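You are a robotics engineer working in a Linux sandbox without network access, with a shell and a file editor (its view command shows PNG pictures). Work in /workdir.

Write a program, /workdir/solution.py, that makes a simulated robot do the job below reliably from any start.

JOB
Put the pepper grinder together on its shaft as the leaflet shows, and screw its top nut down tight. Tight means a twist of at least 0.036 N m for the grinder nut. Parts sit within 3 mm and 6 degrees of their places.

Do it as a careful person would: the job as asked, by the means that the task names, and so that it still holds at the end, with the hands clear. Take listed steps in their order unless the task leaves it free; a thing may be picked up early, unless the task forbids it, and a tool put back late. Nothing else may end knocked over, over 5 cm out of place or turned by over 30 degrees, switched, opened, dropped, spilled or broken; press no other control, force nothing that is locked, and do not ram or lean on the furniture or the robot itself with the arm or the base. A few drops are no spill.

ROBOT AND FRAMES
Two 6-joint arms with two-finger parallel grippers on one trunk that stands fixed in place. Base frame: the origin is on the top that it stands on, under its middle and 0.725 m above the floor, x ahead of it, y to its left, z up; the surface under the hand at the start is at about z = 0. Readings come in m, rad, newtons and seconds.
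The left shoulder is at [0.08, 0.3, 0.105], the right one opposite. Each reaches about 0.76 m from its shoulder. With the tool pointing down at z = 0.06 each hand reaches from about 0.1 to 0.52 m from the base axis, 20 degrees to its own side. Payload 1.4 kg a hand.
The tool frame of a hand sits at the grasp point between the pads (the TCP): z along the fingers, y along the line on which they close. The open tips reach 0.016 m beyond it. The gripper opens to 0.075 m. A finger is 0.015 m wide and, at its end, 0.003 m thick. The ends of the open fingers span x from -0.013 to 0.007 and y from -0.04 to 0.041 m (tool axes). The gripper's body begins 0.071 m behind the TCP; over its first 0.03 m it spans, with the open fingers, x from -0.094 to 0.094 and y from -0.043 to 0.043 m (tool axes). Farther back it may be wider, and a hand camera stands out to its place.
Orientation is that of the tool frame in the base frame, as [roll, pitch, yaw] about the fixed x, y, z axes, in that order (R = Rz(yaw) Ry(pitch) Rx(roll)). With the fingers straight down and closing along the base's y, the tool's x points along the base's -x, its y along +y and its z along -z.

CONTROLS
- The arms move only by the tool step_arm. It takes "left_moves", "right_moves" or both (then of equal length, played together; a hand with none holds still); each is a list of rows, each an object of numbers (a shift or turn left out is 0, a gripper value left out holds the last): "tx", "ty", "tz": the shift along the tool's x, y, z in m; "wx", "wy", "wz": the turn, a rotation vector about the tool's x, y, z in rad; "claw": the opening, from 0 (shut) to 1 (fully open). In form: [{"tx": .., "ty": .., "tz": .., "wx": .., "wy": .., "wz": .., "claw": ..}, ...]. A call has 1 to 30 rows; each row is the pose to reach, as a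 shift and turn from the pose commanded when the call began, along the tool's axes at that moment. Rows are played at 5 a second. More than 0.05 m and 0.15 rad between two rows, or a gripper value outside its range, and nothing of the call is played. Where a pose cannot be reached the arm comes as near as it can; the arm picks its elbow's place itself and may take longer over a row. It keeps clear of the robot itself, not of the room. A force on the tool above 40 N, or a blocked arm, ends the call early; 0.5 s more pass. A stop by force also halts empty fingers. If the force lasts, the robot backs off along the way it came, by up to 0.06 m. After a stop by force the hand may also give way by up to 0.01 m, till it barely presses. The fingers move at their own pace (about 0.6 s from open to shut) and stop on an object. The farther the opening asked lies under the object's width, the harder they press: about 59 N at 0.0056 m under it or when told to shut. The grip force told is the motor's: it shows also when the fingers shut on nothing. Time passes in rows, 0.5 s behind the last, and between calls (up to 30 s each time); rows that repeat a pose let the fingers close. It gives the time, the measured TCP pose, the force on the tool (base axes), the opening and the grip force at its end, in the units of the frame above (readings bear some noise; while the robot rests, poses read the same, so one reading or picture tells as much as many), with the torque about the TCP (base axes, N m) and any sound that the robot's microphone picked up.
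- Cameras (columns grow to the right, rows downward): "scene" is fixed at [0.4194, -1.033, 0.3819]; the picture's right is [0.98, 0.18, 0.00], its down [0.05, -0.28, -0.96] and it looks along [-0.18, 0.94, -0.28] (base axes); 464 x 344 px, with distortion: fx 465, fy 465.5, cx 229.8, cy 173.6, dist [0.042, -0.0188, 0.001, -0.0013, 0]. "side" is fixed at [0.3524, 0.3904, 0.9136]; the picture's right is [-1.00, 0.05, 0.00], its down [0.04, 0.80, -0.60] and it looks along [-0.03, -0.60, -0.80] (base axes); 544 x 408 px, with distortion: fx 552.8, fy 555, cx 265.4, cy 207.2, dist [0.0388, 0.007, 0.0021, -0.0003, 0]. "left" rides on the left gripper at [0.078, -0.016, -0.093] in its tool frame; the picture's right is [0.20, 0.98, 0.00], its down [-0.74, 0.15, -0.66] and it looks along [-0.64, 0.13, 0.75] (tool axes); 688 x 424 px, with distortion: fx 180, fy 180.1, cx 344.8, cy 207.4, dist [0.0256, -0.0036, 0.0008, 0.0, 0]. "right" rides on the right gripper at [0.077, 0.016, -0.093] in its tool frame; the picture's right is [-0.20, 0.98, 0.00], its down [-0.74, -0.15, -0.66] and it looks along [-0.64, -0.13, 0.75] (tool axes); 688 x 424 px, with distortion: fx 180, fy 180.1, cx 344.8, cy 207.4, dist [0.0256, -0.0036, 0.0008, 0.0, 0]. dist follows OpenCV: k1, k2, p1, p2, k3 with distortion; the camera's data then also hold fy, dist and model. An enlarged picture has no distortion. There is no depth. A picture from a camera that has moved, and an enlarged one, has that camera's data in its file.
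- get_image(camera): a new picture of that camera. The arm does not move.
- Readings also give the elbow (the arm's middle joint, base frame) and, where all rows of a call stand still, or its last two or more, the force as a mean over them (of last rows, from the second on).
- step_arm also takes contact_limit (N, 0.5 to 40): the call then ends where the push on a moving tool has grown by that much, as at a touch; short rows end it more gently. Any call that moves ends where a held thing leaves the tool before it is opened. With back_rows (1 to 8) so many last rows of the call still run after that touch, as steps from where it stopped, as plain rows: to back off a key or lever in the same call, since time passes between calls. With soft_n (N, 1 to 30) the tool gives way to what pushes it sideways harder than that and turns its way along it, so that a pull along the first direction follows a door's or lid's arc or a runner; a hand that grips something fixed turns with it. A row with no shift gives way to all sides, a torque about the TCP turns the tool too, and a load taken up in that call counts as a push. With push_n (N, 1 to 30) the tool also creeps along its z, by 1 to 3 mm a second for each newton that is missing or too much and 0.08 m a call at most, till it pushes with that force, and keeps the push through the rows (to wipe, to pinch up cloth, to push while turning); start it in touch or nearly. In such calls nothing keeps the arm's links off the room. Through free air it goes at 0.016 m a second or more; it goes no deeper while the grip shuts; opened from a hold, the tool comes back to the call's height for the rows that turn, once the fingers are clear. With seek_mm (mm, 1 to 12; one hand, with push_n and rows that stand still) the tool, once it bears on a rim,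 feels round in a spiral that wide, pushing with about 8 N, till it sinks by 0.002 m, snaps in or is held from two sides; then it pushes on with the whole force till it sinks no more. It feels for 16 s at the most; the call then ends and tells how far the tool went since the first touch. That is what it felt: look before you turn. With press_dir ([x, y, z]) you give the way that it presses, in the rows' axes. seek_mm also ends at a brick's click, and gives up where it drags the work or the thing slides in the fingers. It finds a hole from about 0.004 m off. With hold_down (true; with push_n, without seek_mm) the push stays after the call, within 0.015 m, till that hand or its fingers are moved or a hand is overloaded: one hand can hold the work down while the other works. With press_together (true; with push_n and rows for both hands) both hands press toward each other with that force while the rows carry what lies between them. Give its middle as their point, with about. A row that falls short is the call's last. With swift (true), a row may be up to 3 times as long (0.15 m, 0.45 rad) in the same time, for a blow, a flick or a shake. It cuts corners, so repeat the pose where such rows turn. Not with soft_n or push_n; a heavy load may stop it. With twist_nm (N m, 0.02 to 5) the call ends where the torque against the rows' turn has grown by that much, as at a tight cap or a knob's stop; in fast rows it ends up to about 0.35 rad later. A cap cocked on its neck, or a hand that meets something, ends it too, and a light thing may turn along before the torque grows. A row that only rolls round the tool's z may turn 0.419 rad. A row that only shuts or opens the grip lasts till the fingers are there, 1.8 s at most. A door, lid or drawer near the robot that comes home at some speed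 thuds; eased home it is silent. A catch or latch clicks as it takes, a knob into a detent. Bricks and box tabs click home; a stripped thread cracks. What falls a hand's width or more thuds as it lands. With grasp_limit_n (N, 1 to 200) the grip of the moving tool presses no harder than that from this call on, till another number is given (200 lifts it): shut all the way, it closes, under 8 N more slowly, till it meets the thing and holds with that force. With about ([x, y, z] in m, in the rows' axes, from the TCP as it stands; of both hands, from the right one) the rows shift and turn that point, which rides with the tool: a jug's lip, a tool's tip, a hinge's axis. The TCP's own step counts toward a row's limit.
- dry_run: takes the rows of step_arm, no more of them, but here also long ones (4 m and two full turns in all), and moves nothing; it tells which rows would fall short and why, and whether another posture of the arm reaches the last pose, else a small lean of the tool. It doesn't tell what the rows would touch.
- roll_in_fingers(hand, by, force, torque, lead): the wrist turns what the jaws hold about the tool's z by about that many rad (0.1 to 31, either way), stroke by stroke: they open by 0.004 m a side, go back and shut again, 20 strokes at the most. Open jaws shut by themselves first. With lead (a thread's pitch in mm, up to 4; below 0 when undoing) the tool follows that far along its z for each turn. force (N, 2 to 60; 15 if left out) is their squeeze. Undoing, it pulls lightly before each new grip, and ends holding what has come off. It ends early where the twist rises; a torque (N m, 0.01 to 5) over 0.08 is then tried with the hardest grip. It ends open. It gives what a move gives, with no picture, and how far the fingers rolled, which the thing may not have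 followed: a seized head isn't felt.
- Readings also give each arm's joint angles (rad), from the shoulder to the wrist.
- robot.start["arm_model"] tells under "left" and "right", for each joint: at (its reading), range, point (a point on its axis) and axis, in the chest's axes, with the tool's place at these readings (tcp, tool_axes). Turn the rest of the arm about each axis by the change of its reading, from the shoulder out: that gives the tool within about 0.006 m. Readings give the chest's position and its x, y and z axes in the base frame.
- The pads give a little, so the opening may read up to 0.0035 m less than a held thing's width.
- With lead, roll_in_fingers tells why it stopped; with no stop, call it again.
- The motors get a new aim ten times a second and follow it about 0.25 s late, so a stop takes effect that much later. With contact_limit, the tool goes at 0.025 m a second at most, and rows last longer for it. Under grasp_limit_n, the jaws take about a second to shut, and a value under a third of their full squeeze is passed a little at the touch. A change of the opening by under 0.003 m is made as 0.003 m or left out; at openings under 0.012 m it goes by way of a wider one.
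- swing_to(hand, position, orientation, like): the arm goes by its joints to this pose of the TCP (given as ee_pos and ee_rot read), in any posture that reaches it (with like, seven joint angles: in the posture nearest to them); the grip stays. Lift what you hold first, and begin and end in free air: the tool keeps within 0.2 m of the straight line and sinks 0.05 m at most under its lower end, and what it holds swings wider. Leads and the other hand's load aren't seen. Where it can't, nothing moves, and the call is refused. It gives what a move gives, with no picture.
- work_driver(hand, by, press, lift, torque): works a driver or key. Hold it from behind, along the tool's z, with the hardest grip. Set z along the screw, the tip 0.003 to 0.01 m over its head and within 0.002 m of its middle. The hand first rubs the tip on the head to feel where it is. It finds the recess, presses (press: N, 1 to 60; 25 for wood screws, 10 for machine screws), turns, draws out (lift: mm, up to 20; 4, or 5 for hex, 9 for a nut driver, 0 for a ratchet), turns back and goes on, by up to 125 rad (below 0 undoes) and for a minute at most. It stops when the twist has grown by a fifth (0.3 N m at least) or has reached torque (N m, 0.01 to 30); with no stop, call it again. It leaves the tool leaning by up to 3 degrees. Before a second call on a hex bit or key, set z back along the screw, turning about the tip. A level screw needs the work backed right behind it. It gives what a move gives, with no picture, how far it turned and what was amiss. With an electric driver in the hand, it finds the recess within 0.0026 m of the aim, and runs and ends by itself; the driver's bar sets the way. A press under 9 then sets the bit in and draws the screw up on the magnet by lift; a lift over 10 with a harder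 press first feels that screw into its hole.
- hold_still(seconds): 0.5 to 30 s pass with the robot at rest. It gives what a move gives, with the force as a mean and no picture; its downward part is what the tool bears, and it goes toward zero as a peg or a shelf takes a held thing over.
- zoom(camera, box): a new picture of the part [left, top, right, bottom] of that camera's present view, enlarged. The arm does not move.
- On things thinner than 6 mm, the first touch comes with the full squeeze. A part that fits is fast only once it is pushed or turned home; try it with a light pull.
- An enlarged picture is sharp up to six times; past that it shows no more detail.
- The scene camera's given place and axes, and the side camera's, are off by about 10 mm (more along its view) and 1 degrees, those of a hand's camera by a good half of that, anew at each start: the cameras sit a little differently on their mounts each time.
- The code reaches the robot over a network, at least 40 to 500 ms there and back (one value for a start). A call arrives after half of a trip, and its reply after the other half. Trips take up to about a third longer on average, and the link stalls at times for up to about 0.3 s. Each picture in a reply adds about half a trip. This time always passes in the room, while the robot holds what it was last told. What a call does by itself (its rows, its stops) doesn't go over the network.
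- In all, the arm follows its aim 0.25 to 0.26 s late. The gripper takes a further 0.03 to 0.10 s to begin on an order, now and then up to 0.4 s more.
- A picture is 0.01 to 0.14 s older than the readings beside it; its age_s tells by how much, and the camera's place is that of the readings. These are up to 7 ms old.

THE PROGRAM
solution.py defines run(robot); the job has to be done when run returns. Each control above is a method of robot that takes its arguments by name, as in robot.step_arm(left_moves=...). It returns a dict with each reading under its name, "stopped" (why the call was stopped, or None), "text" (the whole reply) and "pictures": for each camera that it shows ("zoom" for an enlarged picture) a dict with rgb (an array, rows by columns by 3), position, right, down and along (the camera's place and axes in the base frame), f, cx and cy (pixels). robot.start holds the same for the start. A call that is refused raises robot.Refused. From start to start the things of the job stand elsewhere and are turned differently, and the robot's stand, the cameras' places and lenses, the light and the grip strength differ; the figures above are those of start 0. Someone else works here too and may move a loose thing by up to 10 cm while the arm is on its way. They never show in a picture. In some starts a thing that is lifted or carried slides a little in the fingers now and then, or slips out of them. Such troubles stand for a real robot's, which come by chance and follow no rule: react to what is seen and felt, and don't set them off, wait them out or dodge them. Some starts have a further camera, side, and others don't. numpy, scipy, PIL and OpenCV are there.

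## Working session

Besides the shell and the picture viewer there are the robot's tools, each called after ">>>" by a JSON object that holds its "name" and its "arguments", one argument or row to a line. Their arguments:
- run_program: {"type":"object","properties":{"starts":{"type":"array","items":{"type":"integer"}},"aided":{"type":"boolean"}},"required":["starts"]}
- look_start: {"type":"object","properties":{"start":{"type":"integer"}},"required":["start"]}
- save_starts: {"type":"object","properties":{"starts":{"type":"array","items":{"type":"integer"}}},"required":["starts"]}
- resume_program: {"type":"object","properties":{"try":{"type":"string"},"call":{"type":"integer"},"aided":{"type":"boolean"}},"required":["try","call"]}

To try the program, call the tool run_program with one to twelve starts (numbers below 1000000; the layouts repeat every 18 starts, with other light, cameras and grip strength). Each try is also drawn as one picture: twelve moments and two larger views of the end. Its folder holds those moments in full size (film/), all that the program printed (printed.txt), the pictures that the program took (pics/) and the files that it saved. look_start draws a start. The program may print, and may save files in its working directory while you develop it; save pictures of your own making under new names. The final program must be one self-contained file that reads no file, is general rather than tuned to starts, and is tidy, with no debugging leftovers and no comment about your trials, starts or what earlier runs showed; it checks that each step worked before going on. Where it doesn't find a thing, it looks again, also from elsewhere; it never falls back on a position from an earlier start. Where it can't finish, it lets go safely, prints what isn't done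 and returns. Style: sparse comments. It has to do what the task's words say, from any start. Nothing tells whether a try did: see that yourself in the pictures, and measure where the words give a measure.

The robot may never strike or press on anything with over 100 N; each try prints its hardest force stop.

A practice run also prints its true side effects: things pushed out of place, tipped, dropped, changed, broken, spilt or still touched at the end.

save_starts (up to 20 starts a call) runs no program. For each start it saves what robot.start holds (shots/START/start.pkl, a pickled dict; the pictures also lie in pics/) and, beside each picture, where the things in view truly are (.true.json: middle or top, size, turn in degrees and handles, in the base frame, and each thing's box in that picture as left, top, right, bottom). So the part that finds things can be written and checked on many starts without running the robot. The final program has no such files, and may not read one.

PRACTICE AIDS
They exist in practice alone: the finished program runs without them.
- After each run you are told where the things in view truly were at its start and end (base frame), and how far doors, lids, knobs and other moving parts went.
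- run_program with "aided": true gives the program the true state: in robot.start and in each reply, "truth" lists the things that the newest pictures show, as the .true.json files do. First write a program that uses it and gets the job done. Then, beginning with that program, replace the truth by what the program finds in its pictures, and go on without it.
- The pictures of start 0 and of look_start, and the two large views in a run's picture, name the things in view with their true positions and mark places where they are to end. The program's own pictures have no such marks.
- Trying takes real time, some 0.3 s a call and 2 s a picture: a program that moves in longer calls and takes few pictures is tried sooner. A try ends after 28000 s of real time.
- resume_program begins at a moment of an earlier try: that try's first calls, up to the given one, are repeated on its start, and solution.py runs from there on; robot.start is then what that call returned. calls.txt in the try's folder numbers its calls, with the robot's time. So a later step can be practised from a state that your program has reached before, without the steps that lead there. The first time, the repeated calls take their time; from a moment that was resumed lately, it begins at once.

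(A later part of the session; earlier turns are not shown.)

```bash
cd /workdir && for d in runs/033_*; do echo == $d; ls $d | head -20 | tr '\n' ' '; echo; grep "nut gap\|  turn \|bear\|closed\|SOUND\|FELT" $d/log.txt | tail -12 | cut -c1-220; done
```

```text
== runs/033_start236
calls.txt data.pkl ev_0081.pkl ev_0083.pkl ev_0095.pkl ev_0103.pkl ev_0114.pkl ev_0123.pkl ev_0125.pkl ev_0137.pkl ev_0144.pkl ev_0154.pkl ev_0163.pkl ev_0171.pkl ev_0173.pkl ev_0182.pkl ev_0190.pkl ev_0203.pkl ev_0210.pkl ev_0220.pkl 
 566   nut gap -0.25 [0.78, 0.79] | nut z0.147 rel -13 foot [0.298, -0.12] y-61.0 t0
 569   turn {'twist_nm': 0.03} rows 25 hand 13 FELT pinch moved [-0.4  0.4 -0.2] | nut z0.147 rel -20 foot [0.298, -0.12] y-61.0 t0
 571   nut gap -0.17 [0.69, 0.82] | nut z0.147 rel -20 foot [0.298, -0.12] y-61.0 t0
 573   nut gap -0.21 [0.82, 0.83] | nut z0.147 rel -20 foot [0.298, -0.12] y-61.0 t0
 576   closed 16.7 35 N nut z0.147 rel -20 foot [0.298, -0.12] y-61.0 t0
 577   bear 4.0 None pinch moved [-0.1  0.3 -0.4] F [0.1, -0.2, -0.1] [-2.8, -0.2, 1.0] | nut z0.147 rel -20 foot [0.298, -0.12] y-61.0 t0
 578   turn {'twist_nm': 0.07} rows 12 hand 13 FELT pinch moved [0.4 1.8 0.5] | nut z0.147 rel -30 foot [0.3, -0.119] y-64.0 t0
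 579   bear 4.4 None pinch moved [ 1.1 -1.4 -0.6] F [0.4, -1.6, -0.2] [-1.8, -0.4, 0.0] | nut z0.147 rel -30 foot [0.3, -0.119] y-64.0 t0
 580   turn {'twist_nm': 0.07} rows 12 hand 3 FELT pinch moved [0.4 0.5 0.5] | nut z0.147 rel -32 foot [0.3, -0.119] y-65.0 t0
 581   bear 4.7 None pinch moved [ 0.2 -0.7 -0.9] F [-2.9, 0.1, -2.0] [-1.7, -1.1, 3.6] | nut z0.147 rel -32 foot [0.3, -0.119] y-65.0 t0
 582   turn {'twist_nm': 0.07} rows 12 hand 1 FELT pinch moved [-0.2  1.6  1. ] | nut z0.147 rel -34 foot [0.301, -0.119] y-64.0 t0
 584   nut gap -0.27 [0.74, 0.82] | nut z0.147 rel -34 foot [0.301, -0.119] y-64.0 t0
== runs/033_start237
calls.txt data.pkl ev_0074.pkl ev_0076.pkl ev_0086.pkl ev_0092.pkl ev_0097.pkl ev_0106.pkl ev_0112.pkl ev_0121.pkl ev_0123.pkl ev_0132.pkl ev_0136.pkl ev_0143.pkl ev_0151.pkl ev_0157.pkl ev_0166.pkl ev_0174.pkl ev_0176.pkl ev_0211.pkl 
 635   turn {'twist_nm': 0.07} rows 12 hand 27  pinch moved [-0.4  0.  -0.3] | nut z0.147 rel 64 foot [0.335, -0.087] y-61.0 t0
 636   bear -4.0 None pinch moved [0.8 0.4 0.5] F [2.2, 0.3, 4.3] [-1.9, -0.5, -3.7] | nut z0.148 rel 64 foot [0.336, -0.087] y-61.0 t0
 638   nut gap -0.15 [0.79, 0.79] | nut z0.147 rel 64 foot [0.335, -0.087] y-61.0 t0
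 640   nut gap -0.23 [0.8, 0.81] | nut z0.147 rel 64 foot [0.335, -0.087] y-61.0 t0
 643   closed 16.6 36 N nut z0.147 rel 64 foot [0.335, -0.087] y-61.0 t0
 644   bear 4.4 None pinch moved [-0.3 -0.3 -0.5] F [-1.1, -0.4, -1.1] [2.9, 0.0, 6.0] | nut z0.147 rel 64 foot [0.335, -0.087] y-61.0 t0
 645   turn {'twist_nm': 0.07} rows 12 hand 10 FELT pinch moved [0.4 0.1 0.3] | nut z0.147 rel 56 foot [0.335, -0.087] y-62.0 t0
 646   bear 4.7 None pinch moved [-0.1 -0.3 -0.8] F [-2.6, -1.2, -1.1] [-2.2, 0.2, 3.2] | nut z0.147 rel 55 foot [0.336, -0.087] y-61.0 t0
 647   turn {'twist_nm': 0.07} rows 12 hand 3 FELT pinch moved [0.1 0.2 0.6] | nut z0.147 rel 50 foot [0.336, -0.087] y-60.0 t0
 648   bear 5.1 None pinch moved [-0.  -0.6 -0.9] F [-2.5, -1.9, -0.7] [0.3, 0.3, 6.2] | nut z0.147 rel 50 foot [0.336, -0.087] y-60.0 t0
 649   turn {'twist_nm': 0.07} rows 12 hand 1 FELT pinch moved [0.3 1.  0.9] | nut z0.147 rel 49 foot [0.336, -0.086] y-59.0 t0
 651   nut gap -0.14 [0.75, 0.82] | nut z0.147 rel 49 foot [0.336, -0.087] y-59.0 t0
== runs/033_start238
calls.txt data.pkl ev_0080.pkl ev_0082.pkl ev_0091.pkl ev_0095.pkl ev_0107.pkl ev_0117.pkl ev_0119.pkl ev_0130.pkl ev_0134.pkl ev_0140.pkl ev_0153.pkl ev_0161.pkl ev_0163.pkl ev_0175.pkl ev_0178.pkl ev_0187.pkl ev_0193.pkl ev_0204.pkl 
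 543   turn {'twist_nm': 0.07} rows 12 hand 27  pinch moved [ 1.5 -1.8  0.1] | nut z0.147 rel -77 foot [0.372, -0.124] y-75.0 t0
 544   bear -4.0 None pinch moved [-0.4  0.4  0.6] F [3.1, -0.8, 4.4] [2.8, 0.1, -0.2] | nut z0.148 rel -77 foot [0.372, -0.124] y-75.0 t0
 546   nut gap -0.26 [0.73, 0.76] | nut z0.147 rel -77 foot [0.372, -0.124] y-75.0 t0
 548   nut gap -0.31 [0.74, 0.77] | nut z0.147 rel -77 foot [0.372, -0.124] y-75.0 t0
 551   closed 17.0 32 N nut z0.148 rel -77 foot [0.372, -0.124] y-75.0 t0
 552   bear 4.4 None pinch moved [ 0.4 -0.2 -0.4] F [0.9, -0.3, -0.1] [-3.2, -0.2, 0.2] | nut z0.147 rel -77 foot [0.372, -0.124] y-75.0 t0
 553   turn {'twist_nm': 0.07} rows 12 hand 10 FELT pinch moved [0.5 0.7 0.2] | nut z0.147 rel -85 foot [0.374, -0.125] y-78.0 t0
 554   bear 4.7 None pinch moved [ 0.4 -1.  -0.5] F [-3.0, -0.1, 0.8] [3.2, 1.4, 5.9] | nut z0.147 rel -85 foot [0.374, -0.125] y-78.0 t0
 555   turn {'twist_nm': 0.07} rows 12 hand 1 FELT pinch moved [-0.3  0.8  0.3] | nut z0.147 rel -86 foot [0.374, -0.125] y-78.0 t0
 556   bear 5.1 None pinch moved [-0.2  0.2 -0.4] F [-2.4, -1.3, -0.6] [0.1, -1.0, 5.2] | nut z0.147 rel -86 foot [0.374, -0.125] y-78.0 t0
 557   turn {'twist_nm': 0.07} rows 12 hand 1 FELT pinch moved [0.4 0.4 0.7] | nut z0.147 rel -89 foot [0.374, -0.124] y-77.0 t0
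 559   nut gap 0.03 [0.69, 0.78] | nut z0.147 rel -89 foot [0.374, -0.124] y-77.0 t0
== runs/033_start240
calls.txt data.pkl ev_0071.pkl ev_0073.pkl ev_0084.pkl ev_0091.pkl ev_0106.pkl ev_0129.pkl ev_0131.pkl ev_0142.pkl ev_0148.pkl ev_0161.pkl ev_0164.pkl ev_0173.pkl ev_0189.pkl ev_0197.pkl ev_0199.pkl ev_0211.pkl ev_0218.pkl ev_0230.pkl 
 631   nut gap 0.14 [0.64, 0.76] | nut z0.148 rel 25 foot [0.457, 0.071] y-18.0 t0
 634   turn {'twist_nm': 0.03} rows 20 hand 25 FELT pinch moved [0.4 1.1 0.1] | nut z0.148 rel 2 foot [0.457, 0.071] y-18.0 t0
 636   nut gap -0.17 [0.69, 0.72] | nut z0.147 rel 2 foot [0.457, 0.071] y-18.0 t0
 638   nut gap -0.02 [0.63, 0.73] | nut z0.147 rel 2 foot [0.457, 0.071] y-18.0 t0
 640   closed 16.8 37 N nut z0.148 rel 2 foot [0.457, 0.071] y-18.0 t0
 641   bear 4.0 None pinch moved [ 0.2  0.5 -0.9] F [-3.0, 3.2, 0.4] [2.2, -1.9, 6.1] | nut z0.147 rel 2 foot [0.457, 0.071] y-18.0 t0
 642   turn {'twist_nm': 0.07} rows 12 hand 15 FELT pinch moved [0.8 0.3 0.6] | nut z0.148 rel -12 foot [0.458, 0.071] y-18.0 t0
 643   bear 4.4 None pinch moved [-1.  -0.6 -0.8] F [-4.8, 3.6, 1.2] [1.8, -0.9, 6.8] | nut z0.147 rel -12 foot [0.458, 0.071] y-18.0 t0
 644   turn {'twist_nm': 0.07} rows 12 hand 2 FELT pinch moved [1.9 0.7 0.8] | nut z0.147 rel -14 foot [0.458, 0.071] y-18.0 t0
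 645   bear 4.7 None pinch moved [-0.4  0.3 -0.5] F [-4.4, 3.9, 0.2] [1.4, -1.9, 6.3] | nut z0.147 rel -14 foot [0.458, 0.07] y-18.0 t0
 646   turn {'twist_nm': 0.07} rows 12 hand 1 FELT pinch moved [ 0.9 -0.   0.5] | nut z0.147 rel -17 foot [0.459, 0.07] y-17.0 t0
 648   nut gap -0.20 [0.62, 0.72] | nut z0.147 rel -17 foot [0.459, 0.07] y-17.0 t0
== runs/033_start241
calls.txt data.pkl ev_0076.pkl ev_0078.pkl ev_0090.pkl ev_0093.pkl ev_0105.pkl ev_0114.pkl ev_0116.pkl ev_0127.pkl ev_0130.pkl ev_0140.pkl ev_0148.pkl ev_0161.pkl ev_0169.pkl ev_0171.pkl ev_0183.pkl ev_0191.pkl ev_0205.pkl ev_0210.pkl 
 530   nut gap 0.35 [0.63, 0.7] | nut z0.148 rel -165 foot [0.403, -0.161] y-50.0 t0
 534   turn {'twist_nm': 0.03} rows 24 hand 134 FELT pinch moved [ 0.1 -2.  -0.7] | nut z0.147 rel 68 foot [0.403, -0.161] y-52.0 t0
 536   nut gap -0.05 [0.68, 0.76] | nut z0.147 rel 68 foot [0.403, -0.161] y-52.0 t0
 538   nut gap 0.10 [0.6, 0.72] | nut z0.147 rel 68 foot [0.403, -0.161] y-52.0 t0
 539   closed 16.8 35 N nut z0.147 rel 68 foot [0.403, -0.161] y-52.0 t0
 540   bear 4.0 None pinch moved [-0.1  0.1 -0.9] F [-1.0, 0.5, -0.2] [-3.2, -0.1, 2.6] | nut z0.147 rel 67 foot [0.403, -0.161] y-52.0 t0
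 541   turn {'twist_nm': 0.07} rows 12 hand 21 FELT pinch moved [0.6 0.8 0.7] | nut z0.147 rel 50 foot [0.403, -0.161] y-53.0 t0
 542   bear 4.4 None pinch moved [-0.2 -0.7 -0.7] F [-2.2, -0.6, -0.1] [2.0, 0.0, 5.8] | nut z0.147 rel 50 foot [0.403, -0.161] y-53.0 t0
 543   turn {'twist_nm': 0.07} rows 12 hand 3 FELT pinch moved [0.4 0.3 0.4] | nut z0.147 rel 48 foot [0.403, -0.162] y-55.0 t0
 544   bear 4.7 None pinch moved [ 0.2 -1.5 -0.8] F [-3.7, -0.2, -0.6] [-3.0, -0.1, 4.1] | nut z0.147 rel 48 foot [0.403, -0.162] y-55.0 t0
 545   turn {'twist_nm': 0.07} rows 12 hand 1 FELT pinch moved [0.1 1.1 0.6] | nut z0.148 rel 46 foot [0.404, -0.162] y-54.0 t0
 547   nut gap -0.50 [0.53, 0.67] | nut z0.147 rel 46 foot [0.404, -0.162] y-54.0 t0
== runs/033_start246
calls.txt data.pkl ev_0146.pkl ev_0148.pkl ev_0159.pkl ev_0163.pkl ev_0168.pkl ev_0172.pkl ev_0175.pkl ev_0187.pkl ev_0196.pkl ev_0198.pkl ev_0210.pkl ev_0217.pkl ev_0225.pkl ev_0239.pkl ev_0247.pkl ev_0249.pkl ev_0261.pkl ev_0266.pkl 
 684   nut gap 0.13 [0.64, 0.67] | nut z0.148 rel 157 foot [0.368, -0.124] y-52.0 t0
 687   turn {'twist_nm': 0.03} rows 25 hand 72 FELT pinch moved [ 0.9  0.1 -1.3] | nut z0.148 rel 99 foot [0.369, -0.123] y-52.0 t0
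 689   nut gap 0.64 [0.46, 0.66] | nut z0.147 rel 99 foot [0.369, -0.124] y-52.0 t0
 691   nut gap 0.09 [0.67, 0.65] | nut z0.147 rel 99 foot [0.369, -0.124] y-52.0 t0
 694   closed 16.8 36 N nut z0.147 rel 99 foot [0.369, -0.124] y-52.0 t0
 695   bear 4.0 None pinch moved [-0.4 -0.3 -0.9] F [0.7, -0.3, 0.1] [-2.0, -1.1, 2.2] | nut z0.147 rel 99 foot [0.369, -0.124] y-52.0 t0
 696   turn {'twist_nm': 0.07} rows 12 hand 6 FELT pinch moved [0.1 0.5 0.6] | nut z0.147 rel 94 foot [0.369, -0.123] y-52.0 t0
 697   bear 4.4 None pinch moved [-0.1 -0.1 -0.6] F [-3.0, -1.1, 0.4] [-2.6, -0.6, 2.6] | nut z0.147 rel 94 foot [0.369, -0.123] y-52.0 t0
 698   turn {'twist_nm': 0.07} rows 12 hand 3 FELT pinch moved [0.7 0.4 0.6] | nut z0.147 rel 93 foot [0.369, -0.123] y-52.0 t0
 699   bear 4.7 None pinch moved [-0.2 -1.  -1.1] F [-3.5, -0.4, -0.3] [-3.3, -1.3, 5.2] | nut z0.147 rel 93 foot [0.369, -0.123] y-52.0 t0
 700   turn {'twist_nm': 0.07} rows 12 hand 2 FELT pinch moved [-0.   1.1  0.9] | nut z0.147 rel 91 foot [0.369, -0.123] y-51.0 t0
 702   nut gap 0.01 [0.61, 0.65] | nut z0.147 rel 91 foot [0.369, -0.123] y-51.0 t0
== runs/033_start248
calls.txt data.pkl ev_0074.pkl ev_0097.pkl ev_0099.pkl ev_0111.pkl ev_0119.pkl ev_0138.pkl ev_0168.pkl ev_0170.pkl ev_0182.pkl ev_0190.pkl ev_0198.pkl ev_0207.pkl ev_0216.pkl ev_0223.pkl ev_0229.pkl ev_0242.pkl ev_0250.pkl ev_0252.pkl 
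 828   nut gap -0.32 [0.72, 0.79] | nut z0.148 rel -53 foot [0.351, 0.075] y-9.0 t0
 832   turn {'twist_nm': 0.03} rows 19 hand 43 FELT pinch moved [2.6 1.8 0. ] | nut z0.148 rel -94 foot [0.353, 0.076] y-14.0 t0
 834   nut gap -0.10 [0.74, 0.78] | nut z0.147 rel -94 foot [0.353, 0.076] y-14.0 t0
 836   nut gap -0.43 [0.74, 0.76] | nut z0.147 rel -94 foot [0.353, 0.076] y-14.0 t0
 839   closed 16.9 38 N nut z0.147 rel -94 foot [0.353, 0.076] y-14.0 t0
 840   bear 4.0 None pinch moved [-0.1 -0.1 -1. ] F [-1.2, 0.5, -0.6] [3.6, 1.0, 6.3] | nut z0.147 rel -94 foot [0.353, 0.076] y-14.0 t0
 841   turn {'twist_nm': 0.07} rows 12 hand 2 FELT pinch moved [-0.3  1.4  0.9] | nut z0.147 rel -97 foot [0.354, 0.077] y-13.0 t0
 842   bear 4.4 None pinch moved [ 0.3 -1.  -0.7] F [-5.3, -3.8, 0.0] [1.9, 2.4, 3.8] | nut z0.147 rel -97 foot [0.354, 0.077] y-13.0 t0
 843   turn {'twist_nm': 0.07} rows 12 hand 0 FELT pinch moved [-0.4  1.3  0.5] | nut z0.147 rel -98 foot [0.354, 0.077] y-12.0 t0
 844   bear 4.7 None pinch moved [-0.1  0.1 -0.7] F [-4.3, -3.5, -0.6] [-1.0, -2.2, 3.7] | nut z0.147 rel -99 foot [0.354, 0.077] y-12.0 t0
 845   turn {'twist_nm': 0.07} rows 12 hand 2 FELT pinch moved [-0.1 -0.1  0.7] | nut z0.147 rel -101 foot [0.354, 0.077] y-12.0 t0
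 847   nut gap -0.22 [0.68, 0.81] | nut z0.147 rel -101 foot [0.354, 0.077] y-12.0 t0
== runs/033_start250
calls.txt data.pkl ev_0081.pkl ev_0083.pkl ev_0095.pkl ev_0103.pkl ev_0120.pkl ev_0130.pkl ev_0132.pkl ev_0143.pkl ev_0149.pkl ev_0160.pkl ev_0172.pkl ev_0181.pkl ev_0183.pkl ev_0222.pkl ev_0224.pkl ev_0236.pkl ev_0244.pkl ev_0254.pkl 
 604   nut gap -0.35 [0.77, 0.8] | nut z0.147 rel 148 foot [0.442, -0.195] y-55.0 t0
 608   turn {'twist_nm': 0.03} rows 22 hand 14 FELT pinch moved [-0.4  1.9 -0.4] | nut z0.148 rel 138 foot [0.442, -0.193] y-59.0 t0
 610   nut gap -0.16 [0.75, 0.83] | nut z0.147 rel 138 foot [0.442, -0.193] y-59.0 t0
 612   nut gap -0.34 [0.79, 0.8] | nut z0.147 rel 138 foot [0.442, -0.193] y-59.0 t0
 614   closed 17.0 37 N nut z0.148 rel 138 foot [0.441, -0.193] y-59.0 t0
 615   bear 4.0 None pinch moved [ 0.   0.1 -0.7] F [-0.3, 0.6, 0.3] [2.9, -0.4, 7.1] | nut z0.147 rel 138 foot [0.442, -0.193] y-59.0 t0
 616   turn {'twist_nm': 0.07} rows 12 hand 4 FELT pinch moved [-0.2  1.4  0.7] | nut z0.147 rel 134 foot [0.442, -0.193] y-59.0 t0
 617   bear 4.4 None pinch moved [ 0.5 -1.2 -0.7] F [-3.8, 0.8, -1.3] [-4.1, -0.1, 1.8] | nut z0.148 rel 134 foot [0.442, -0.193] y-59.0 t0
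 618   turn {'twist_nm': 0.07} rows 12 hand 2 FELT pinch moved [0.1 1.4 0.6] | nut z0.148 rel 130 foot [0.442, -0.193] y-57.0 t0
 619   bear 4.7 None pinch moved [-0.1 -0.9 -0.7] F [-3.4, 0.0, -0.2] [2.0, 0.5, 6.1] | nut z0.147 rel 130 foot [0.442, -0.193] y-57.0 t0
 620   turn {'twist_nm': 0.07} rows 12 hand 1 FELT pinch moved [0.7 1.  0.7] | nut z0.148 rel 129 foot [0.443, -0.193] y-56.0 t0
 622   nut gap -0.13 [0.76, 0.83] | nut z0.147 rel 129 foot [0.443, -0.193] y-56.0 t0
```

```bash
cd /workdir && grep -n -i "setback\|again\|met \|moved\b" runs/033_start240/log.txt | grep -v "pinch moved" | cut -c1-200 | head -20; echo; head -60 runs/033_start246/log.txt | cut -c1-180
```

```text
22:  72   track cone 0.69 moved [ 0.2 -0.3 -0.3] err [-0.4 -0.4 -0.8]
23:  74   track cone 0.67 moved [-0.2  0.2 -0.2] err [-0.6 -0.2 -1. ]
31:   MOVED 104 grinder head [0.507, 0.158, 0.028] [0.571, 0.098, 0.028] 0
39: 130   track ring 0.72 moved [-1.6 -1.4 -0.2] err [ 0.5 -0.4 -0.7]
40: 132   track ring 0.53 moved [0.7 2.5 0.4] err [ 1.2  2.1 -0.4]
58: 198   track barrel 0.71 moved [-0.5  0.2 -0.9] err [ 0.2 -0.3 -1.5]
59: 200   track barrel 0.78 moved [ 0.6  1.4 -0.1] err [ 0.8  1.  -1.6]
76: 270   track guide 0.71 moved [ 1.5  0.2 -0.7] err [ 1.2  0.1 -0.7]
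77: 272   track guide 0.71 moved [0.8 1.3 0.2] err [ 2.   1.4 -0.6]
92: 311   track collar 0.68 moved [-0.3 -1.  -0.5] err [-0.1 -0.3 -0.6]
93: 312 !! trouble <run_path>.Trouble: the hand has met something width 29.7 shares [0.68, 0.68] None | truth [0.275, 0.22, 0.008] y-141.0 t0
98: 324   track collar 0.69 moved [-0.2 -0.2  0.4] err [-0.3 -0.4 -0.2]
99: 326   track collar 0.70 moved [-1.8  1.  -0.8] err [-2.1  0.6 -1. ]
120: 396   track head 0.77 moved [-0.6 -0.2 -0.1] err [ 0.1 -1.3 -0.7]
121: 398   track head 0.70 moved [-1.  -0.1 -0.1] err [-0.9 -1.4 -0.8]
138: 443   track nut 0.80 moved [ 0.8 -1.1 -0. ] err [ 1.1 -1.1 -0.8]
139: 445   track nut 0.61 moved [-2.2 -0.7 -0.1] err [-1.1 -1.7 -0.9]
151: 484   track nut 0.71 moved [ 0.3  0.4 -0.4] err [ 1.7 -0.9 -0.5]
152: 486   track nut 0.72 moved [ 0.7  0.8 -0.3] err [ 2.4 -0.1 -0.8]

   4   look 0.75/172 [ 3.51  0.19 -5.83 -3.63 -0.67 -0.41]
   6   look 0.70/155 [ 3.35  7.   -1.02  0.5  -0.28 -0.18]
   8   look 0.69/147 [-0.35 -1.79  0.58  0.38 -0.3  -0.47]
  10   look 0.79/189 [-0.01 -0.63 -0.28  0.07  0.72  0.23]
  14 == step cone right  missing ['foot', 'guide', 'head', 'barrel', 'ring', 'cone', 'collar', 'nut'] clock 28 real 34 cpu 6
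  20   look 0.80/166 [-0.34 -1.02 -1.64 -0.58  0.34  0.12]
  21   found foot [ 367.85 -136.98   80.  ] tilt 0 err [ 0.01  0.02 -0.  ] | truth [0.368, -0.127, 0.08] y-45.0 t0 share 0.56
  21 == step cone right  missing ['guide', 'head', 'barrel', 'ring', 'cone', 'collar', 'nut'] clock 40 real 47 cpu 8
  29   found guide [ 298.15 -230.24   19.95] tilt 0 err [ 1.19  0.11 -0.05] | truth [0.298, -0.221, 0.02] y-68.0 t0 share 0.74
  29 == step cone right  missing ['head', 'barrel', 'ring', 'cone', 'collar', 'nut'] clock 54 real 70 cpu 13
  37   found head [438.66 -91.69  27.4 ] tilt 0 err [ 1.39 -0.04 -0.6 ] | truth [0.437, -0.081, 0.028] y-168.0 t0 share 0.73
  37 == step cone right  missing ['barrel', 'ring', 'cone', 'collar', 'nut'] clock 73 real 99 cpu 21
  43   found barrel [308.56  66.84  49.4 ] tilt 0 err [ 0.82  0.27 -0.6 ] | truth [0.306, 0.076, 0.05] y-116.0 t0 share 0.71
  43 == step cone right  missing ['ring', 'cone', 'collar', 'nut'] clock 89 real 126 cpu 26
  51   found ring [ 509.02 -259.53   20.48] tilt 0 err [ 1.33  0.79 -0.51] | truth [0.509, -0.249, 0.021] y-157.0 t0 share 0.62
  51 == step cone right  missing ['cone', 'collar', 'nut'] clock 106 real 150 cpu 31
  58   nothing for cone [ 471.15 -363.48    9.5 ] truth at [ 469.73 -362.97   15.  ]
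  61   look 0.00/0 [0. 0. 0. 0. 0. 0.]
  65   nothing for cone [382.23 108.31   9.5 ] truth at [ 469.73 -362.97   15.  ]
  67   nothing for cone [408.   142.01   9.5 ] truth at [ 469.73 -362.97   15.  ]
  81   nothing for cone [ 139.29 -462.19    9.5 ] truth at [ 469.73 -362.97   15.  ]
  84   look 0.00/0 [0. 0. 0. 0. 0. 0.]
  89   nothing for cone [ 179.17 -507.12    9.5 ] truth at [ 469.73 -362.97   15.  ]
  97   nothing for cone [-49.59 -17.05   9.5 ] truth at [ 469.73 -362.97   15.  ]
 124   found cone [ 469.79 -362.12   16.02] tilt 38 err [0.07 0.85 1.02] | truth [0.472, -0.352, 0.015] y-46.0 t39 share 0.63
 124 == step cone right  missing ['collar', 'nut'] clock 287 real 368 cpu 93
 132   found collar [ 405.95 -213.87   19.95] tilt 0 err [ 0.84  0.48 -0.05] | truth [0.406, -0.204, 0.02] y-85.0 t0 share 0.64
 132 == step cone right  missing ['nut'] clock 307 real 384 cpu 98
 140   found nut [ 231.77 -205.85   20.2 ] tilt 0 err [ 0.59  0.88 -0.8 ] | truth [0.232, -0.198, 0.021] y-46.0 t0 share 0.63
 140 == step cone right  missing [] clock 323 real 400 cpu 104
 140   grip right lean 45
 147   track cone 0.77 moved [-0.  -0.7 -1.7] err [ 0.   0.2 -0.7]
 149   track cone 0.67 moved [-0.4 -1.5 -0.3] err [-0.3 -1.3 -1. ]
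 153   closed 22.7 32 N 
 155    load 0.67/1 d[-0.7  0.9 -0.1] 0.2deg
 155 == step cone right load missing [] clock 349 real 417 cpu 105
 155   mount score 0.75 lean 45 slide 7
 161   watch [ -0.6  -0.1 146.7] true [ -1.   0. 146.] tilt [ 2.9 -0.2] 1 load 0.64/27 d[-0.1 -0.1  0.6] 2.6deg foot 0.69/487 0.60/55 d[ 1.7 -0.6] cam[-0.4 -0.7  2.7]
 165   watch [  0.4  -0.5 122.1] true [  0.  -1. 122.] tilt [-0.2 -0.1] 2 load 0.66/1 d[-0.1 -0.   0.2] 0.2deg foot 0.68/504 0.78/115 d[-0.2  0. ] cam[ 0.1 -0.1 -1.1]
 170   watch [ -0.7  -0.9 125.2] true [ -1.  -1. 124.] tilt [-0.4 -0.2] 2 load 0.68/1 d[-0.1 -0.   0.1] 0.0deg foot 0.65/493 0.73/130 d[0.4 0.3] cam[-0.2 -0.2  0.9]
 174   watch [  0.3   0.  122.2] true [ -1.   0. 123.] tilt [-0.4  0. ] 2 load 0.63/27 d[ 0.1  0.  -0.1] 0.1deg foot 0.66/501 0.74/117 d[-0.6 -0.2] cam[ 0.2  0.1 -1.3]
 175   probe off [ 1.2 -0.1  1.5] [ 0.  -0.1 -0.2] lift 118.9 F [-0.8, -0.3, 0.8]
 177   watch [  0.3   0.4 119.1] true [  0.   0. 119.] tilt [-0.5 -0.1] 2 load 0.63/27 d[ 0. -0. -0.] 0.0deg foot 0.68/508 0.79/100 d[ 0.4 -0.2] cam[-0.4  0.2  0. ]
 187 == step cone right  missing [] clock 392 real 490 cpu 114
 190    foot 0.62/587 0.59/644 d[-0.2  0.7] cam[ 0.7 -0.1  0.4]
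 190   measure cone above -0.0 beside 0.5 aslant 0.3 [0.61] | truth [0.369, -0.127, 0.036] y10.0 t0 foot [0.368, -0.127, 0.08] y-45.0 t0
 190 == step ring right  missing [] clock 392 real 493 cpu 115
 190   grip right lean 45
 197   track ring 0.64 moved [-0.8  0.4  0.2] err [ 0.5  1.2 -0.3]
 199   track ring 0.65 moved [ 0.1 -0.1 -0.3] err [ 0.7  1.1 -0.6]
 204   closed 36.4 32 N 
 206    load 0.66/1 d[-0.8 -1.  -0.2] 0.9deg
 206 == step ring right load missing [] clock 414 real 509 cpu 116
 206   mount score 0.73 lean 46 slide 7
 212   watch [ -0.5  -0.3 144. ] true [ -1.   0. 144.] tilt [ 0.3 -0.2] 0 load 0.67/1 d[ 0.1 -0.1 -0.1] 0.2deg foot 0.68/435 0.66/66 d[ 0.3 -0.3] cam[-0.3 -0.8  2.4]
 219   watch [ -0.2  -0.4 124.2] true [ -1.   0. 124.] tilt [0.  0.1] 0 load 0.66/1 d[-0.1  0.1  0.1] 0.1deg foot 0.67/464 0.74/112 d[0.  0.2] cam[ 0.1 -0.1  0.2]
 220   probe off [0.8 1.3 1. ] [ 0.1 -0.   0.1] lift 118.5 F [-0.3, -0.6, 0.2]
 227   watch [ 0.9  0.9 20.8] true [ 0.  1. 21.] tilt [-0.5  0.3] 0 load 0.62/27 d[-0.1 -0.   0.1] 0.2deg foot 0.67/570 0.67/342 d[-0.3 -0.7] cam[ 0.3  0.3 -1.1]
 233   probe off [ 0.2  0.5 -0.3] [ 0.  0. -0.] lift 14.2 F [-0.4, 0.6, 0.8]
 239 == step ring right  missing [] clock 458 real 575 cpu 122
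```

```bash
cd /workdir && cat dev/build.sh && bash dev/build.sh && python dev/lint.py; wc -l solution.py; grep -n "truth\|open(\|pickle\|imwrite\|log(" solution.py | head
```

```text
#!/bin/bash
# usage: build.sh [extra files appended]
cd /workdir; cat dev/src/*.py > dev/sol.py; cat dev/sol.py "$@" > solution.py
undefined []
unused []
unread attrs []
unknown attrs ['Refused', 'as_matrix', 'as_rotvec', 'choice', 'default_rng', 'dijkstra', 'equations', 'from_euler', 'from_matrix', 'from_rotvec', 'get_image', 'neighbors', 'simplices', 'start', 'step_arm', 'uniform']
lines 2165 long []
2165 solution.py
376:        self.green = np.log(root[..., 1:2] / root[..., :1])
456:        r, g, b = np.moveaxis(np.log(sample(cv2.blur(self.rgb, (2, 2)), self.project(points) + 0.5) + np.float32(5)), -1, 0)
```

```bash
cd /workdir
cp solution.py dev/bak/solution_034.py
```

```text
(no output)
```

>>> {"name": "run_program", "arguments": {
  "starts": [1008,1009,1010,1011,1012,1013,1014,1015,1016]
}}

```text
start 1008: the program ran to its end; ended at 1041 s after 665 calls; force stops 0; side effects: none; picture: runs/034_start1008/film.png
truly, at the start (base frame, m): grinding cone middle [0.371, -0.392, 0.022], turned 109.0 degrees; grinding ring middle [0.518, -0.272, 0.021], turned 83.0 degrees; grinder barrel middle [0.255, -0.075, 0.05], turned 110.0 degrees; shaft guide middle [0.356, -0.278, 0.02], turned -123.0 degrees; drive collar middle [0.374, -0.042, 0.02], turned -102.0 degrees; grinder head middle [0.438, -0.18, 0.028], turned -60.0 degrees; grinder nut middle [0.281, -0.32, 0.021], turned -179.0 degrees; grinder foot middle [0.332, -0.163, 0.08], turned -45.0 degrees; grinder board middle [0.325, -0.17, 0.006], turned -45.0 degrees; utility room door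 lever middle [0.416, 0.549, 0.296], turned to -0.0 degrees (shut 0.0, open 40.0); grinder leaflet middle [0.537, 0.018, 0.133], turned -47.0 degrees
truly, at the end (base frame, m): grinding cone middle [0.339, -0.162, 0.036], turned -91.0 degrees; grinding ring middle [0.339, -0.162, 0.035], turned 59.0 degrees; grinder barrel middle [0.339, -0.163, 0.063], turned 96.0 degrees; shaft guide middle [0.338, -0.163, 0.1], turned -80.0 degrees; drive collar middle [0.338, -0.162, 0.116], turned -92.0 degrees; grinder head middle [0.338, -0.162, 0.123], turned -14.0 degrees; grinder nut middle [0.338, -0.162, 0.147], turned -102.0 degrees; utility room door lever middle [0.416, 0.549, 0.296], turned to -0.0 degrees (shut 0.0, open 40.0); grinder leaflet middle [0.537, 0.018, 0.133], turned -47.0 degrees
truly, parts that move: utility room door lever turns from 0 (shut) to 40 (open) degrees: -0 at the start, -0 to -0 on the way, -0 at the end
Setback: the arm was stopped
Setback: the barrel is not where it was
The grinder is put together and its nut is tight.

start 1009: the program ran to its end; ended at 915 s after 591 calls; force stops 0; side effects: none; picture: runs/034_start1009/film.png
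truly, at the start (base frame, m): grinding cone middle [0.28, -0.141, 0.022], turned -104.0 degrees; grinding ring middle [0.412, -0.223, 0.021], turned -30.0 degrees; grinder barrel middle [0.395, -0.004, 0.05], turned 24.0 degrees; shaft guide middle [0.286, -0.259, 0.02], turned 68.0 degrees; drive collar middle [0.259, 0.13, 0.02], turned -75.0 degrees; grinder head middle [0.448, -0.164, 0.028], turned 117.0 degrees; grinder nut middle [0.139, -0.016, 0.021], turned 45.0 degrees; grinder foot middle [0.332, -0.092, 0.08], turned -45.0 degrees; grinder board middle [0.325, -0.099, 0.006], turned -45.0 degrees; grinder leaflet middle [0.511, 0.106, 0.133], turned -47.0 degrees
truly, at the end (base frame, m): grinding cone middle [0.336, -0.086, 0.036], turned -72.0 degrees; grinding ring middle [0.337, -0.086, 0.035], turned -104.0 degrees; grinder barrel middle [0.338, -0.087, 0.063], turned 54.0 degrees; shaft guide middle [0.337, -0.086, 0.1], turned 114.0 degrees; drive collar middle [0.336, -0.085, 0.116], turned 160.0 degrees; grinder head middle [0.336, -0.085, 0.123], turned 97.0 degrees; grinder nut middle [0.336, -0.086, 0.147], turned -41.0 degrees; grinder leaflet middle [0.511, 0.106, 0.133], turned -47.0 degrees
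truly, parts that move: utility room door lever turns from 0 (shut) to 40 (open) degrees: -0 at the start, -0 to -0 on the way, -0 at the end
Setback: the arm was stopped
The grinder is put together and its nut is tight.

start 1010: the program ran to its end; ended at 902 s after 545 calls; force stops 0; side effects: none; picture: runs/034_start1010/film.png
truly, at the start (base frame, m): grinding cone middle [0.233, -0.217, 0.022], turned 108.0 degrees; grinding ring middle [0.492, -0.173, 0.021], turned -78.0 degrees; grinder barrel middle [0.183, 0.03, 0.05], turned -124.0 degrees; shaft guide middle [0.418, -0.377, 0.008], turned -71.0 degrees; drive collar middle [0.221, -0.076, 0.02], turned -131.0 degrees; grinder head middle [0.385, -0.103, 0.028], turned -176.0 degrees; grinder nut middle [0.293, -0.364, 0.009], turned -93.0 degrees; grinder foot middle [0.297, -0.127, 0.08], turned -45.0 degrees; grinder board middle [0.29, -0.134, 0.006], turned -45.0 degrees; grinder leaflet middle [0.511, 0.039, 0.133], turned -48.0 degrees
truly, at the end (base frame, m): grinding cone middle [0.301, -0.126, 0.036], turned 123.0 degrees; grinding ring middle [0.301, -0.126, 0.035], turned 174.0 degrees; grinder barrel middle [0.302, -0.126, 0.063], turned 109.0 degrees; shaft guide middle [0.301, -0.126, 0.1], turned -23.0 degrees; drive collar middle [0.3, -0.126, 0.116], turned 142.0 degrees; grinder head middle [0.3, -0.126, 0.123], turned 82.0 degrees; grinder nut middle [0.3, -0.126, 0.147], turned -89.0 degrees; grinder leaflet middle [0.511, 0.039, 0.133], turned -48.0 degrees; utility room door lever middle [0.381, 0.585, 0.296], turned to -0.0 degrees (shut 0.0, open 40.0); grinder foot middle [0.3, -0.126, 0.08], turned -63.0 degrees
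truly, parts that move: utility room door lever turns from 0 (shut) to 40 (open) degrees: -0 at the start, -0 to -0 on the way, -0 at the end
The grinder is put together and its nut is tight.

start 1011: the program ran to its end; ended at 925 s after 630 calls; force stops 0; side effects: none; picture: runs/034_start1011/film.png
truly, at the start (base frame, m): grinding cone middle [0.268, -0.189, 0.022], turned 29.0 degrees; grinding ring middle [0.544, -0.166, 0.021], turned 96.0 degrees; grinder barrel middle [0.248, 0.207, 0.025], turned 20.0 degrees; shaft guide middle [0.338, -0.256, 0.02], turned -156.0 degrees; drive collar middle [0.287, 0.058, 0.02], turned -133.0 degrees; grinder head middle [0.376, 0.025, 0.028], turned 76.0 degrees; grinder nut middle [0.1, -0.04, 0.021], turned 90.0 degrees; grinder foot middle [0.332, -0.092, 0.08], turned -45.0 degrees; grinder board middle [0.325, -0.099, 0.006], turned -45.0 degrees; grinder leaflet middle [0.558, 0.081, 0.133], turned -46.0 degrees; utility room door lever middle [0.416, 0.62, 0.296], turned to -0.0 degrees (shut 0.0, open 40.0)
truly, at the end (base frame, m): grinding cone middle [0.335, -0.085, 0.036], turned 62.0 degrees; grinding ring middle [0.336, -0.084, 0.035], turned 114.0 degrees; grinder barrel middle [0.335, -0.084, 0.063], turned -116.0 degrees; shaft guide middle [0.334, -0.085, 0.1], turned -105.0 degrees; drive collar middle [0.334, -0.085, 0.116], turned 104.0 degrees; grinder head middle [0.334, -0.085, 0.123], turned -37.0 degrees; grinder nut middle [0.335, -0.085, 0.147], turned -3.0 degrees; grinder leaflet middle [0.558, 0.081, 0.133], turned -46.0 degrees; utility room door lever middle [0.416, 0.62, 0.296], turned to -0.0 degrees (shut 0.0, open 40.0); grinder foot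 middle [0.335, -0.085, 0.08], turned -59.0 degrees; grinder board middle [0.325, -0.099, 0.006], turned -45.0 degrees
truly, parts that move: utility room door lever turns from 0 (shut) to 40 (open) degrees: -0 at the start, -0 to -0 on the way, -0 at the end
Setback: the ring is not where it was
The grinder is put together and its nut is tight.

start 1012: the program ran to its end; ended at 1169 s after 579 calls; force stops 0; side effects: none; picture: runs/034_start1012/film.png
truly, at the start (base frame, m): grinding cone middle [0.409, -0.371, 0.022], turned -13.0 degrees; grinding ring middle [0.505, -0.165, 0.021], turned -121.0 degrees; grinder barrel middle [0.221, -0.025, 0.05], turned -172.0 degrees; shaft guide middle [0.361, -0.302, 0.02], turned -5.0 degrees; drive collar middle [0.429, -0.059, 0.02], turned -79.0 degrees; grinder head middle [0.33, -0.049, 0.028], turned 18.0 degrees; grinder nut middle [0.336, -0.175, 0.021], turned -136.0 degrees; grinder foot middle [0.368, -0.127, 0.08], turned -45.0 degrees; grinder board middle [0.361, -0.134, 0.006], turned -45.0 degrees; grinder leaflet middle [0.565, 0.048, 0.133], turned -46.0 degrees; utility room door lever middle [0.451, 0.585, 0.296], turned to -0.0 degrees (shut 0.0, open 40.0)
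truly, at the end (base frame, m): grinding cone middle [0.37, -0.123, 0.036], turned 32.0 degrees; grinding ring middle [0.37, -0.123, 0.035], turned 177.0 degrees; grinder barrel middle [0.37, -0.123, 0.063], turned 90.0 degrees; shaft guide middle [0.37, -0.123, 0.1], turned 48.0 degrees; drive collar middle [0.37, -0.124, 0.116], turned -48.0 degrees; grinder head middle [0.37, -0.123, 0.123], turned 57.0 degrees; grinder nut middle [0.37, -0.123, 0.147], turned -148.0 degrees; grinder leaflet middle [0.565, 0.048, 0.133], turned -46.0 degrees; utility room door lever middle [0.451, 0.585, 0.296], turned to -0.0 degrees (shut 0.0, open 40.0); grinder foot middle [0.37, -0.123, 0.08], turned -50.0 degrees; grinder board middle [0.361, -0.134, 0.006], turned -45.0 degrees
truly, parts that move: utility room door lever turns from 0 (shut) to 40 (open) degrees: -0 at the start, -0 to -0 on the way, -0 at the end
The grinder is put together and its nut is tight.

start 1013: the program ran to its end; ended at 905 s after 568 calls; force stops 0; side effects: none; picture: runs/034_start1013/film.png
truly, at the start (base frame, m): grinding cone middle [0.416, -0.368, 0.022], turned -98.0 degrees; grinding ring middle [0.576, -0.216, 0.021], turned 165.0 degrees; grinder barrel middle [0.325, -0.004, 0.05], turned 27.0 degrees; shaft guide middle [0.325, -0.339, 0.02], turned -69.0 degrees; drive collar middle [0.251, -0.131, 0.02], turned -169.0 degrees; grinder head middle [0.378, -0.066, 0.028], turned -8.0 degrees; grinder nut middle [0.289, -0.265, 0.021], turned 160.0 degrees; grinder foot middle [0.368, -0.198, 0.08], turned -45.0 degrees; grinder board middle [0.361, -0.205, 0.006], turned -45.0 degrees; grinder leaflet middle [0.562, -0.004, 0.133], turned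 -45.0 degrees
truly, at the end (base frame, m): grinding cone middle [0.371, -0.195, 0.036], turned -93.0 degrees; grinding ring middle [0.371, -0.195, 0.035], turned -154.0 degrees; grinder barrel middle [0.372, -0.196, 0.063], turned 47.0 degrees; shaft guide middle [0.371, -0.195, 0.1], turned -25.0 degrees; drive collar middle [0.371, -0.196, 0.116], turned -131.0 degrees; grinder head middle [0.371, -0.195, 0.123], turned 31.0 degrees; grinder nut middle [0.371, -0.196, 0.147], turned -122.0 degrees; grinder leaflet middle [0.562, -0.004, 0.133], turned -45.0 degrees; grinder foot middle [0.371, -0.196, 0.08], turned -51.0 degrees
truly, parts that move: utility room door lever turns from 0 (shut) to 40 (open) degrees: -0 at the start, -0 to -0 on the way, -0 at the end
The grinder is put together and its nut is tight.

start 1014: the program ran to its end; ended at 1065 s after 697 calls; force stops 0; side effects: none; picture: runs/034_start1014/film.png
truly, at the start (base frame, m): grinding cone middle [0.378, -0.051, 0.022], turned 26.0 degrees; grinding ring middle [0.651, 0.079, 0.021], turned 167.0 degrees; grinder barrel middle [0.341, 0.114, 0.05], turned -85.0 degrees; shaft guide middle [0.501, -0.084, 0.02], turned -88.0 degrees; drive collar middle [0.275, 0.22, 0.008], turned -141.0 degrees; grinder head middle [0.507, 0.158, 0.028], turned 67.0 degrees; grinder nut middle [0.416, -0.104, 0.009], turned -99.0 degrees; grinder leaflet middle [0.449, 0.349, 0.133], turned -1.0 degrees; grinder foot middle [0.45, 0.07, 0.08], turned 0.0 degrees; grinder board middle [0.45, 0.06, 0.006], turned 0.0 degrees
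truly, at the end (base frame, m): grinding cone middle [0.468, 0.074, 0.036], turned 19.0 degrees; grinding ring middle [0.468, 0.074, 0.035], turned 70.0 degrees; grinder barrel middle [0.466, 0.075, 0.063], turned -143.0 degrees; shaft guide middle [0.467, 0.075, 0.1], turned -117.0 degrees; drive collar middle [0.468, 0.075, 0.116], turned 148.0 degrees; grinder head middle [0.468, 0.074, 0.123], turned -1.0 degrees; grinder nut middle [0.468, 0.074, 0.147], turned -55.0 degrees; grinder leaflet middle [0.449, 0.349, 0.133], turned -1.0 degrees
The grinder is put together and its nut is tight.

start 1015: the program ran to its end; ended at 875 s after 632 calls; force stops 0; side effects: none; picture: runs/034_start1015/film.png
truly, at the start (base frame, m): grinding cone middle [0.279, -0.202, 0.022], turned -124.0 degrees; grinding ring middle [0.5, -0.153, 0.021], turned 28.0 degrees; grinder barrel middle [0.457, -0.078, 0.05], turned 86.0 degrees; shaft guide middle [0.394, -0.316, 0.02], turned 13.0 degrees; drive collar middle [0.412, 0.017, 0.02], turned -31.0 degrees; grinder head middle [0.313, -0.078, 0.028], turned 156.0 degrees; grinder nut middle [0.499, -0.408, 0.009], turned -95.0 degrees; grinder foot middle [0.403, -0.163, 0.08], turned -45.0 degrees; grinder board middle [0.396, -0.17, 0.006], turned -45.0 degrees; grinder leaflet middle [0.541, 0.068, 0.133], turned -44.0 degrees
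truly, at the end (base frame, m): grinding cone middle [0.403, -0.159, 0.036], turned -64.0 degrees; grinding ring middle [0.403, -0.16, 0.035], turned -29.0 degrees; grinder barrel middle [0.404, -0.16, 0.063], turned 112.0 degrees; shaft guide middle [0.403, -0.159, 0.1], turned 47.0 degrees; drive collar middle [0.403, -0.159, 0.116], turned -57.0 degrees; grinder head middle [0.403, -0.159, 0.123], turned -120.0 degrees; grinder nut middle [0.403, -0.159, 0.147], turned -18.0 degrees; grinder leaflet middle [0.541, 0.068, 0.133], turned -44.0 degrees
truly, parts that move: utility room door lever turns from 0 (shut) to 40 (open) degrees: -0 at the start, -0 to -0 on the way, -0 at the end
Setback: the arm was stopped on its way
The grinder is put together and its nut is tight.

start 1016: the program ran to its end; ended at 973 s after 583 calls; force stops 0; side effects: none; picture: runs/034_start1016/film.png
truly, at the start (base frame, m): grinding cone middle [0.161, -0.145, 0.022], turned -63.0 degrees; grinding ring middle [0.344, -0.228, 0.021], turned 166.0 degrees; grinder barrel middle [0.229, -0.014, 0.05], turned 17.0 degrees; shaft guide middle [0.217, -0.197, 0.02], turned 57.0 degrees; drive collar middle [0.379, 0.02, 0.008], turned -47.0 degrees; grinder head middle [0.497, -0.179, 0.028], turned -1.0 degrees; grinder nut middle [0.278, -0.349, 0.009], turned 21.0 degrees; grinder foot middle [0.297, -0.127, 0.08], turned -45.0 degrees; grinder board middle [0.29, -0.134, 0.006], turned -45.0 degrees; grinder leaflet middle [0.492, 0.068, 0.133], turned -47.0 degrees
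truly, at the end (base frame, m): grinding cone middle [0.298, -0.118, 0.036], turned -57.0 degrees; grinding ring middle [0.298, -0.118, 0.035], turned 135.0 degrees; grinder barrel middle [0.297, -0.118, 0.063], turned -71.0 degrees; shaft guide middle [0.298, -0.118, 0.1], turned 87.0 degrees; drive collar middle [0.299, -0.119, 0.116], turned -40.0 degrees; grinder head middle [0.298, -0.118, 0.123], turned -32.0 degrees; grinder nut middle [0.299, -0.119, 0.147], turned 25.0 degrees; grinder leaflet middle [0.492, 0.068, 0.133], turned -47.0 degrees; utility room door lever middle [0.381, 0.585, 0.296], turned to -0.0 degrees (shut 0.0, open 40.0); grinder foot middle [0.299, -0.119, 0.08], turned -57.0 degrees
truly, parts that move: utility room door lever turns from 0 (shut) to 40 (open) degrees: -0 at the start, -0 to -0 on the way, -0 at the end
Setback: the head is not where it was
The grinder is put together and its nut is tight.
```

View /workdir/runs/034_start1008/film.png

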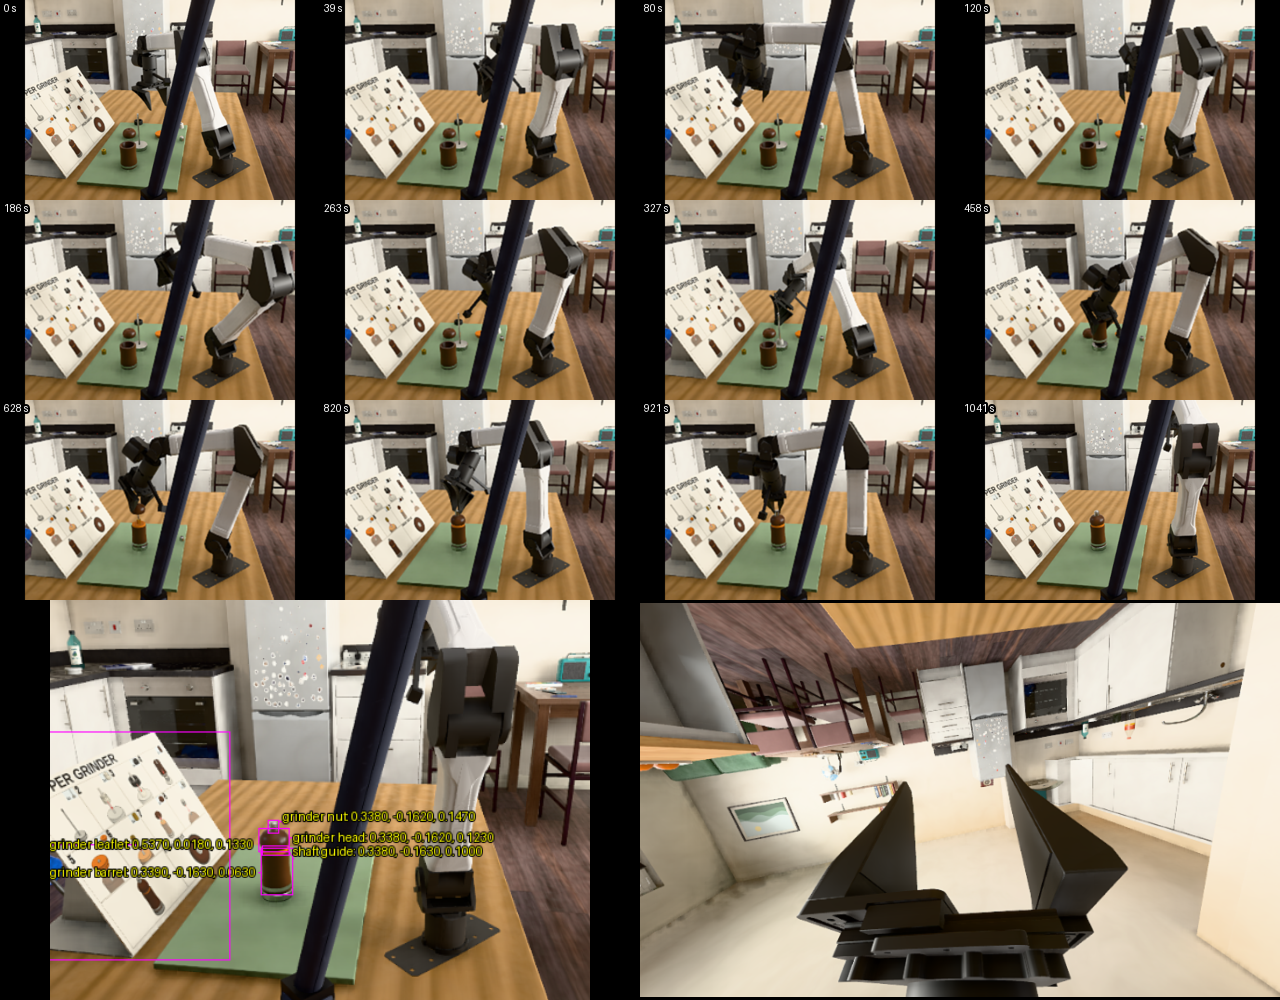

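```bash
cd /workdir; for s in 1008 1009 1015; do d=runs/034_start$s; echo == $d; ls $d; head -5 $d/calls.txt | cut -c1-300; grep -n -i "stop\|block" $d/calls.txt | cut -c1-300 | head; done
```

```text
== runs/034_start1008
calls.txt
film
film.png
pics
printed.txt
solution.py
1 4.2 s step_arm
2 5.5 s step_arm
3 7.7 s step_arm
4 7.9 s get_image
5 11.0 s step_arm
== runs/034_start1009
calls.txt
film
film.png
pics
printed.txt
solution.py
1 4.2 s step_arm
2 6.5 s step_arm
3 6.7 s get_image
4 9.8 s step_arm
5 10.0 s get_image
== runs/034_start1015
calls.txt
film
film.png
pics
printed.txt
solution.py
1 4.2 s step_arm
2 6.2 s step_arm
3 6.2 s get_image
4 8.6 s step_arm
5 8.7 s get_image
```

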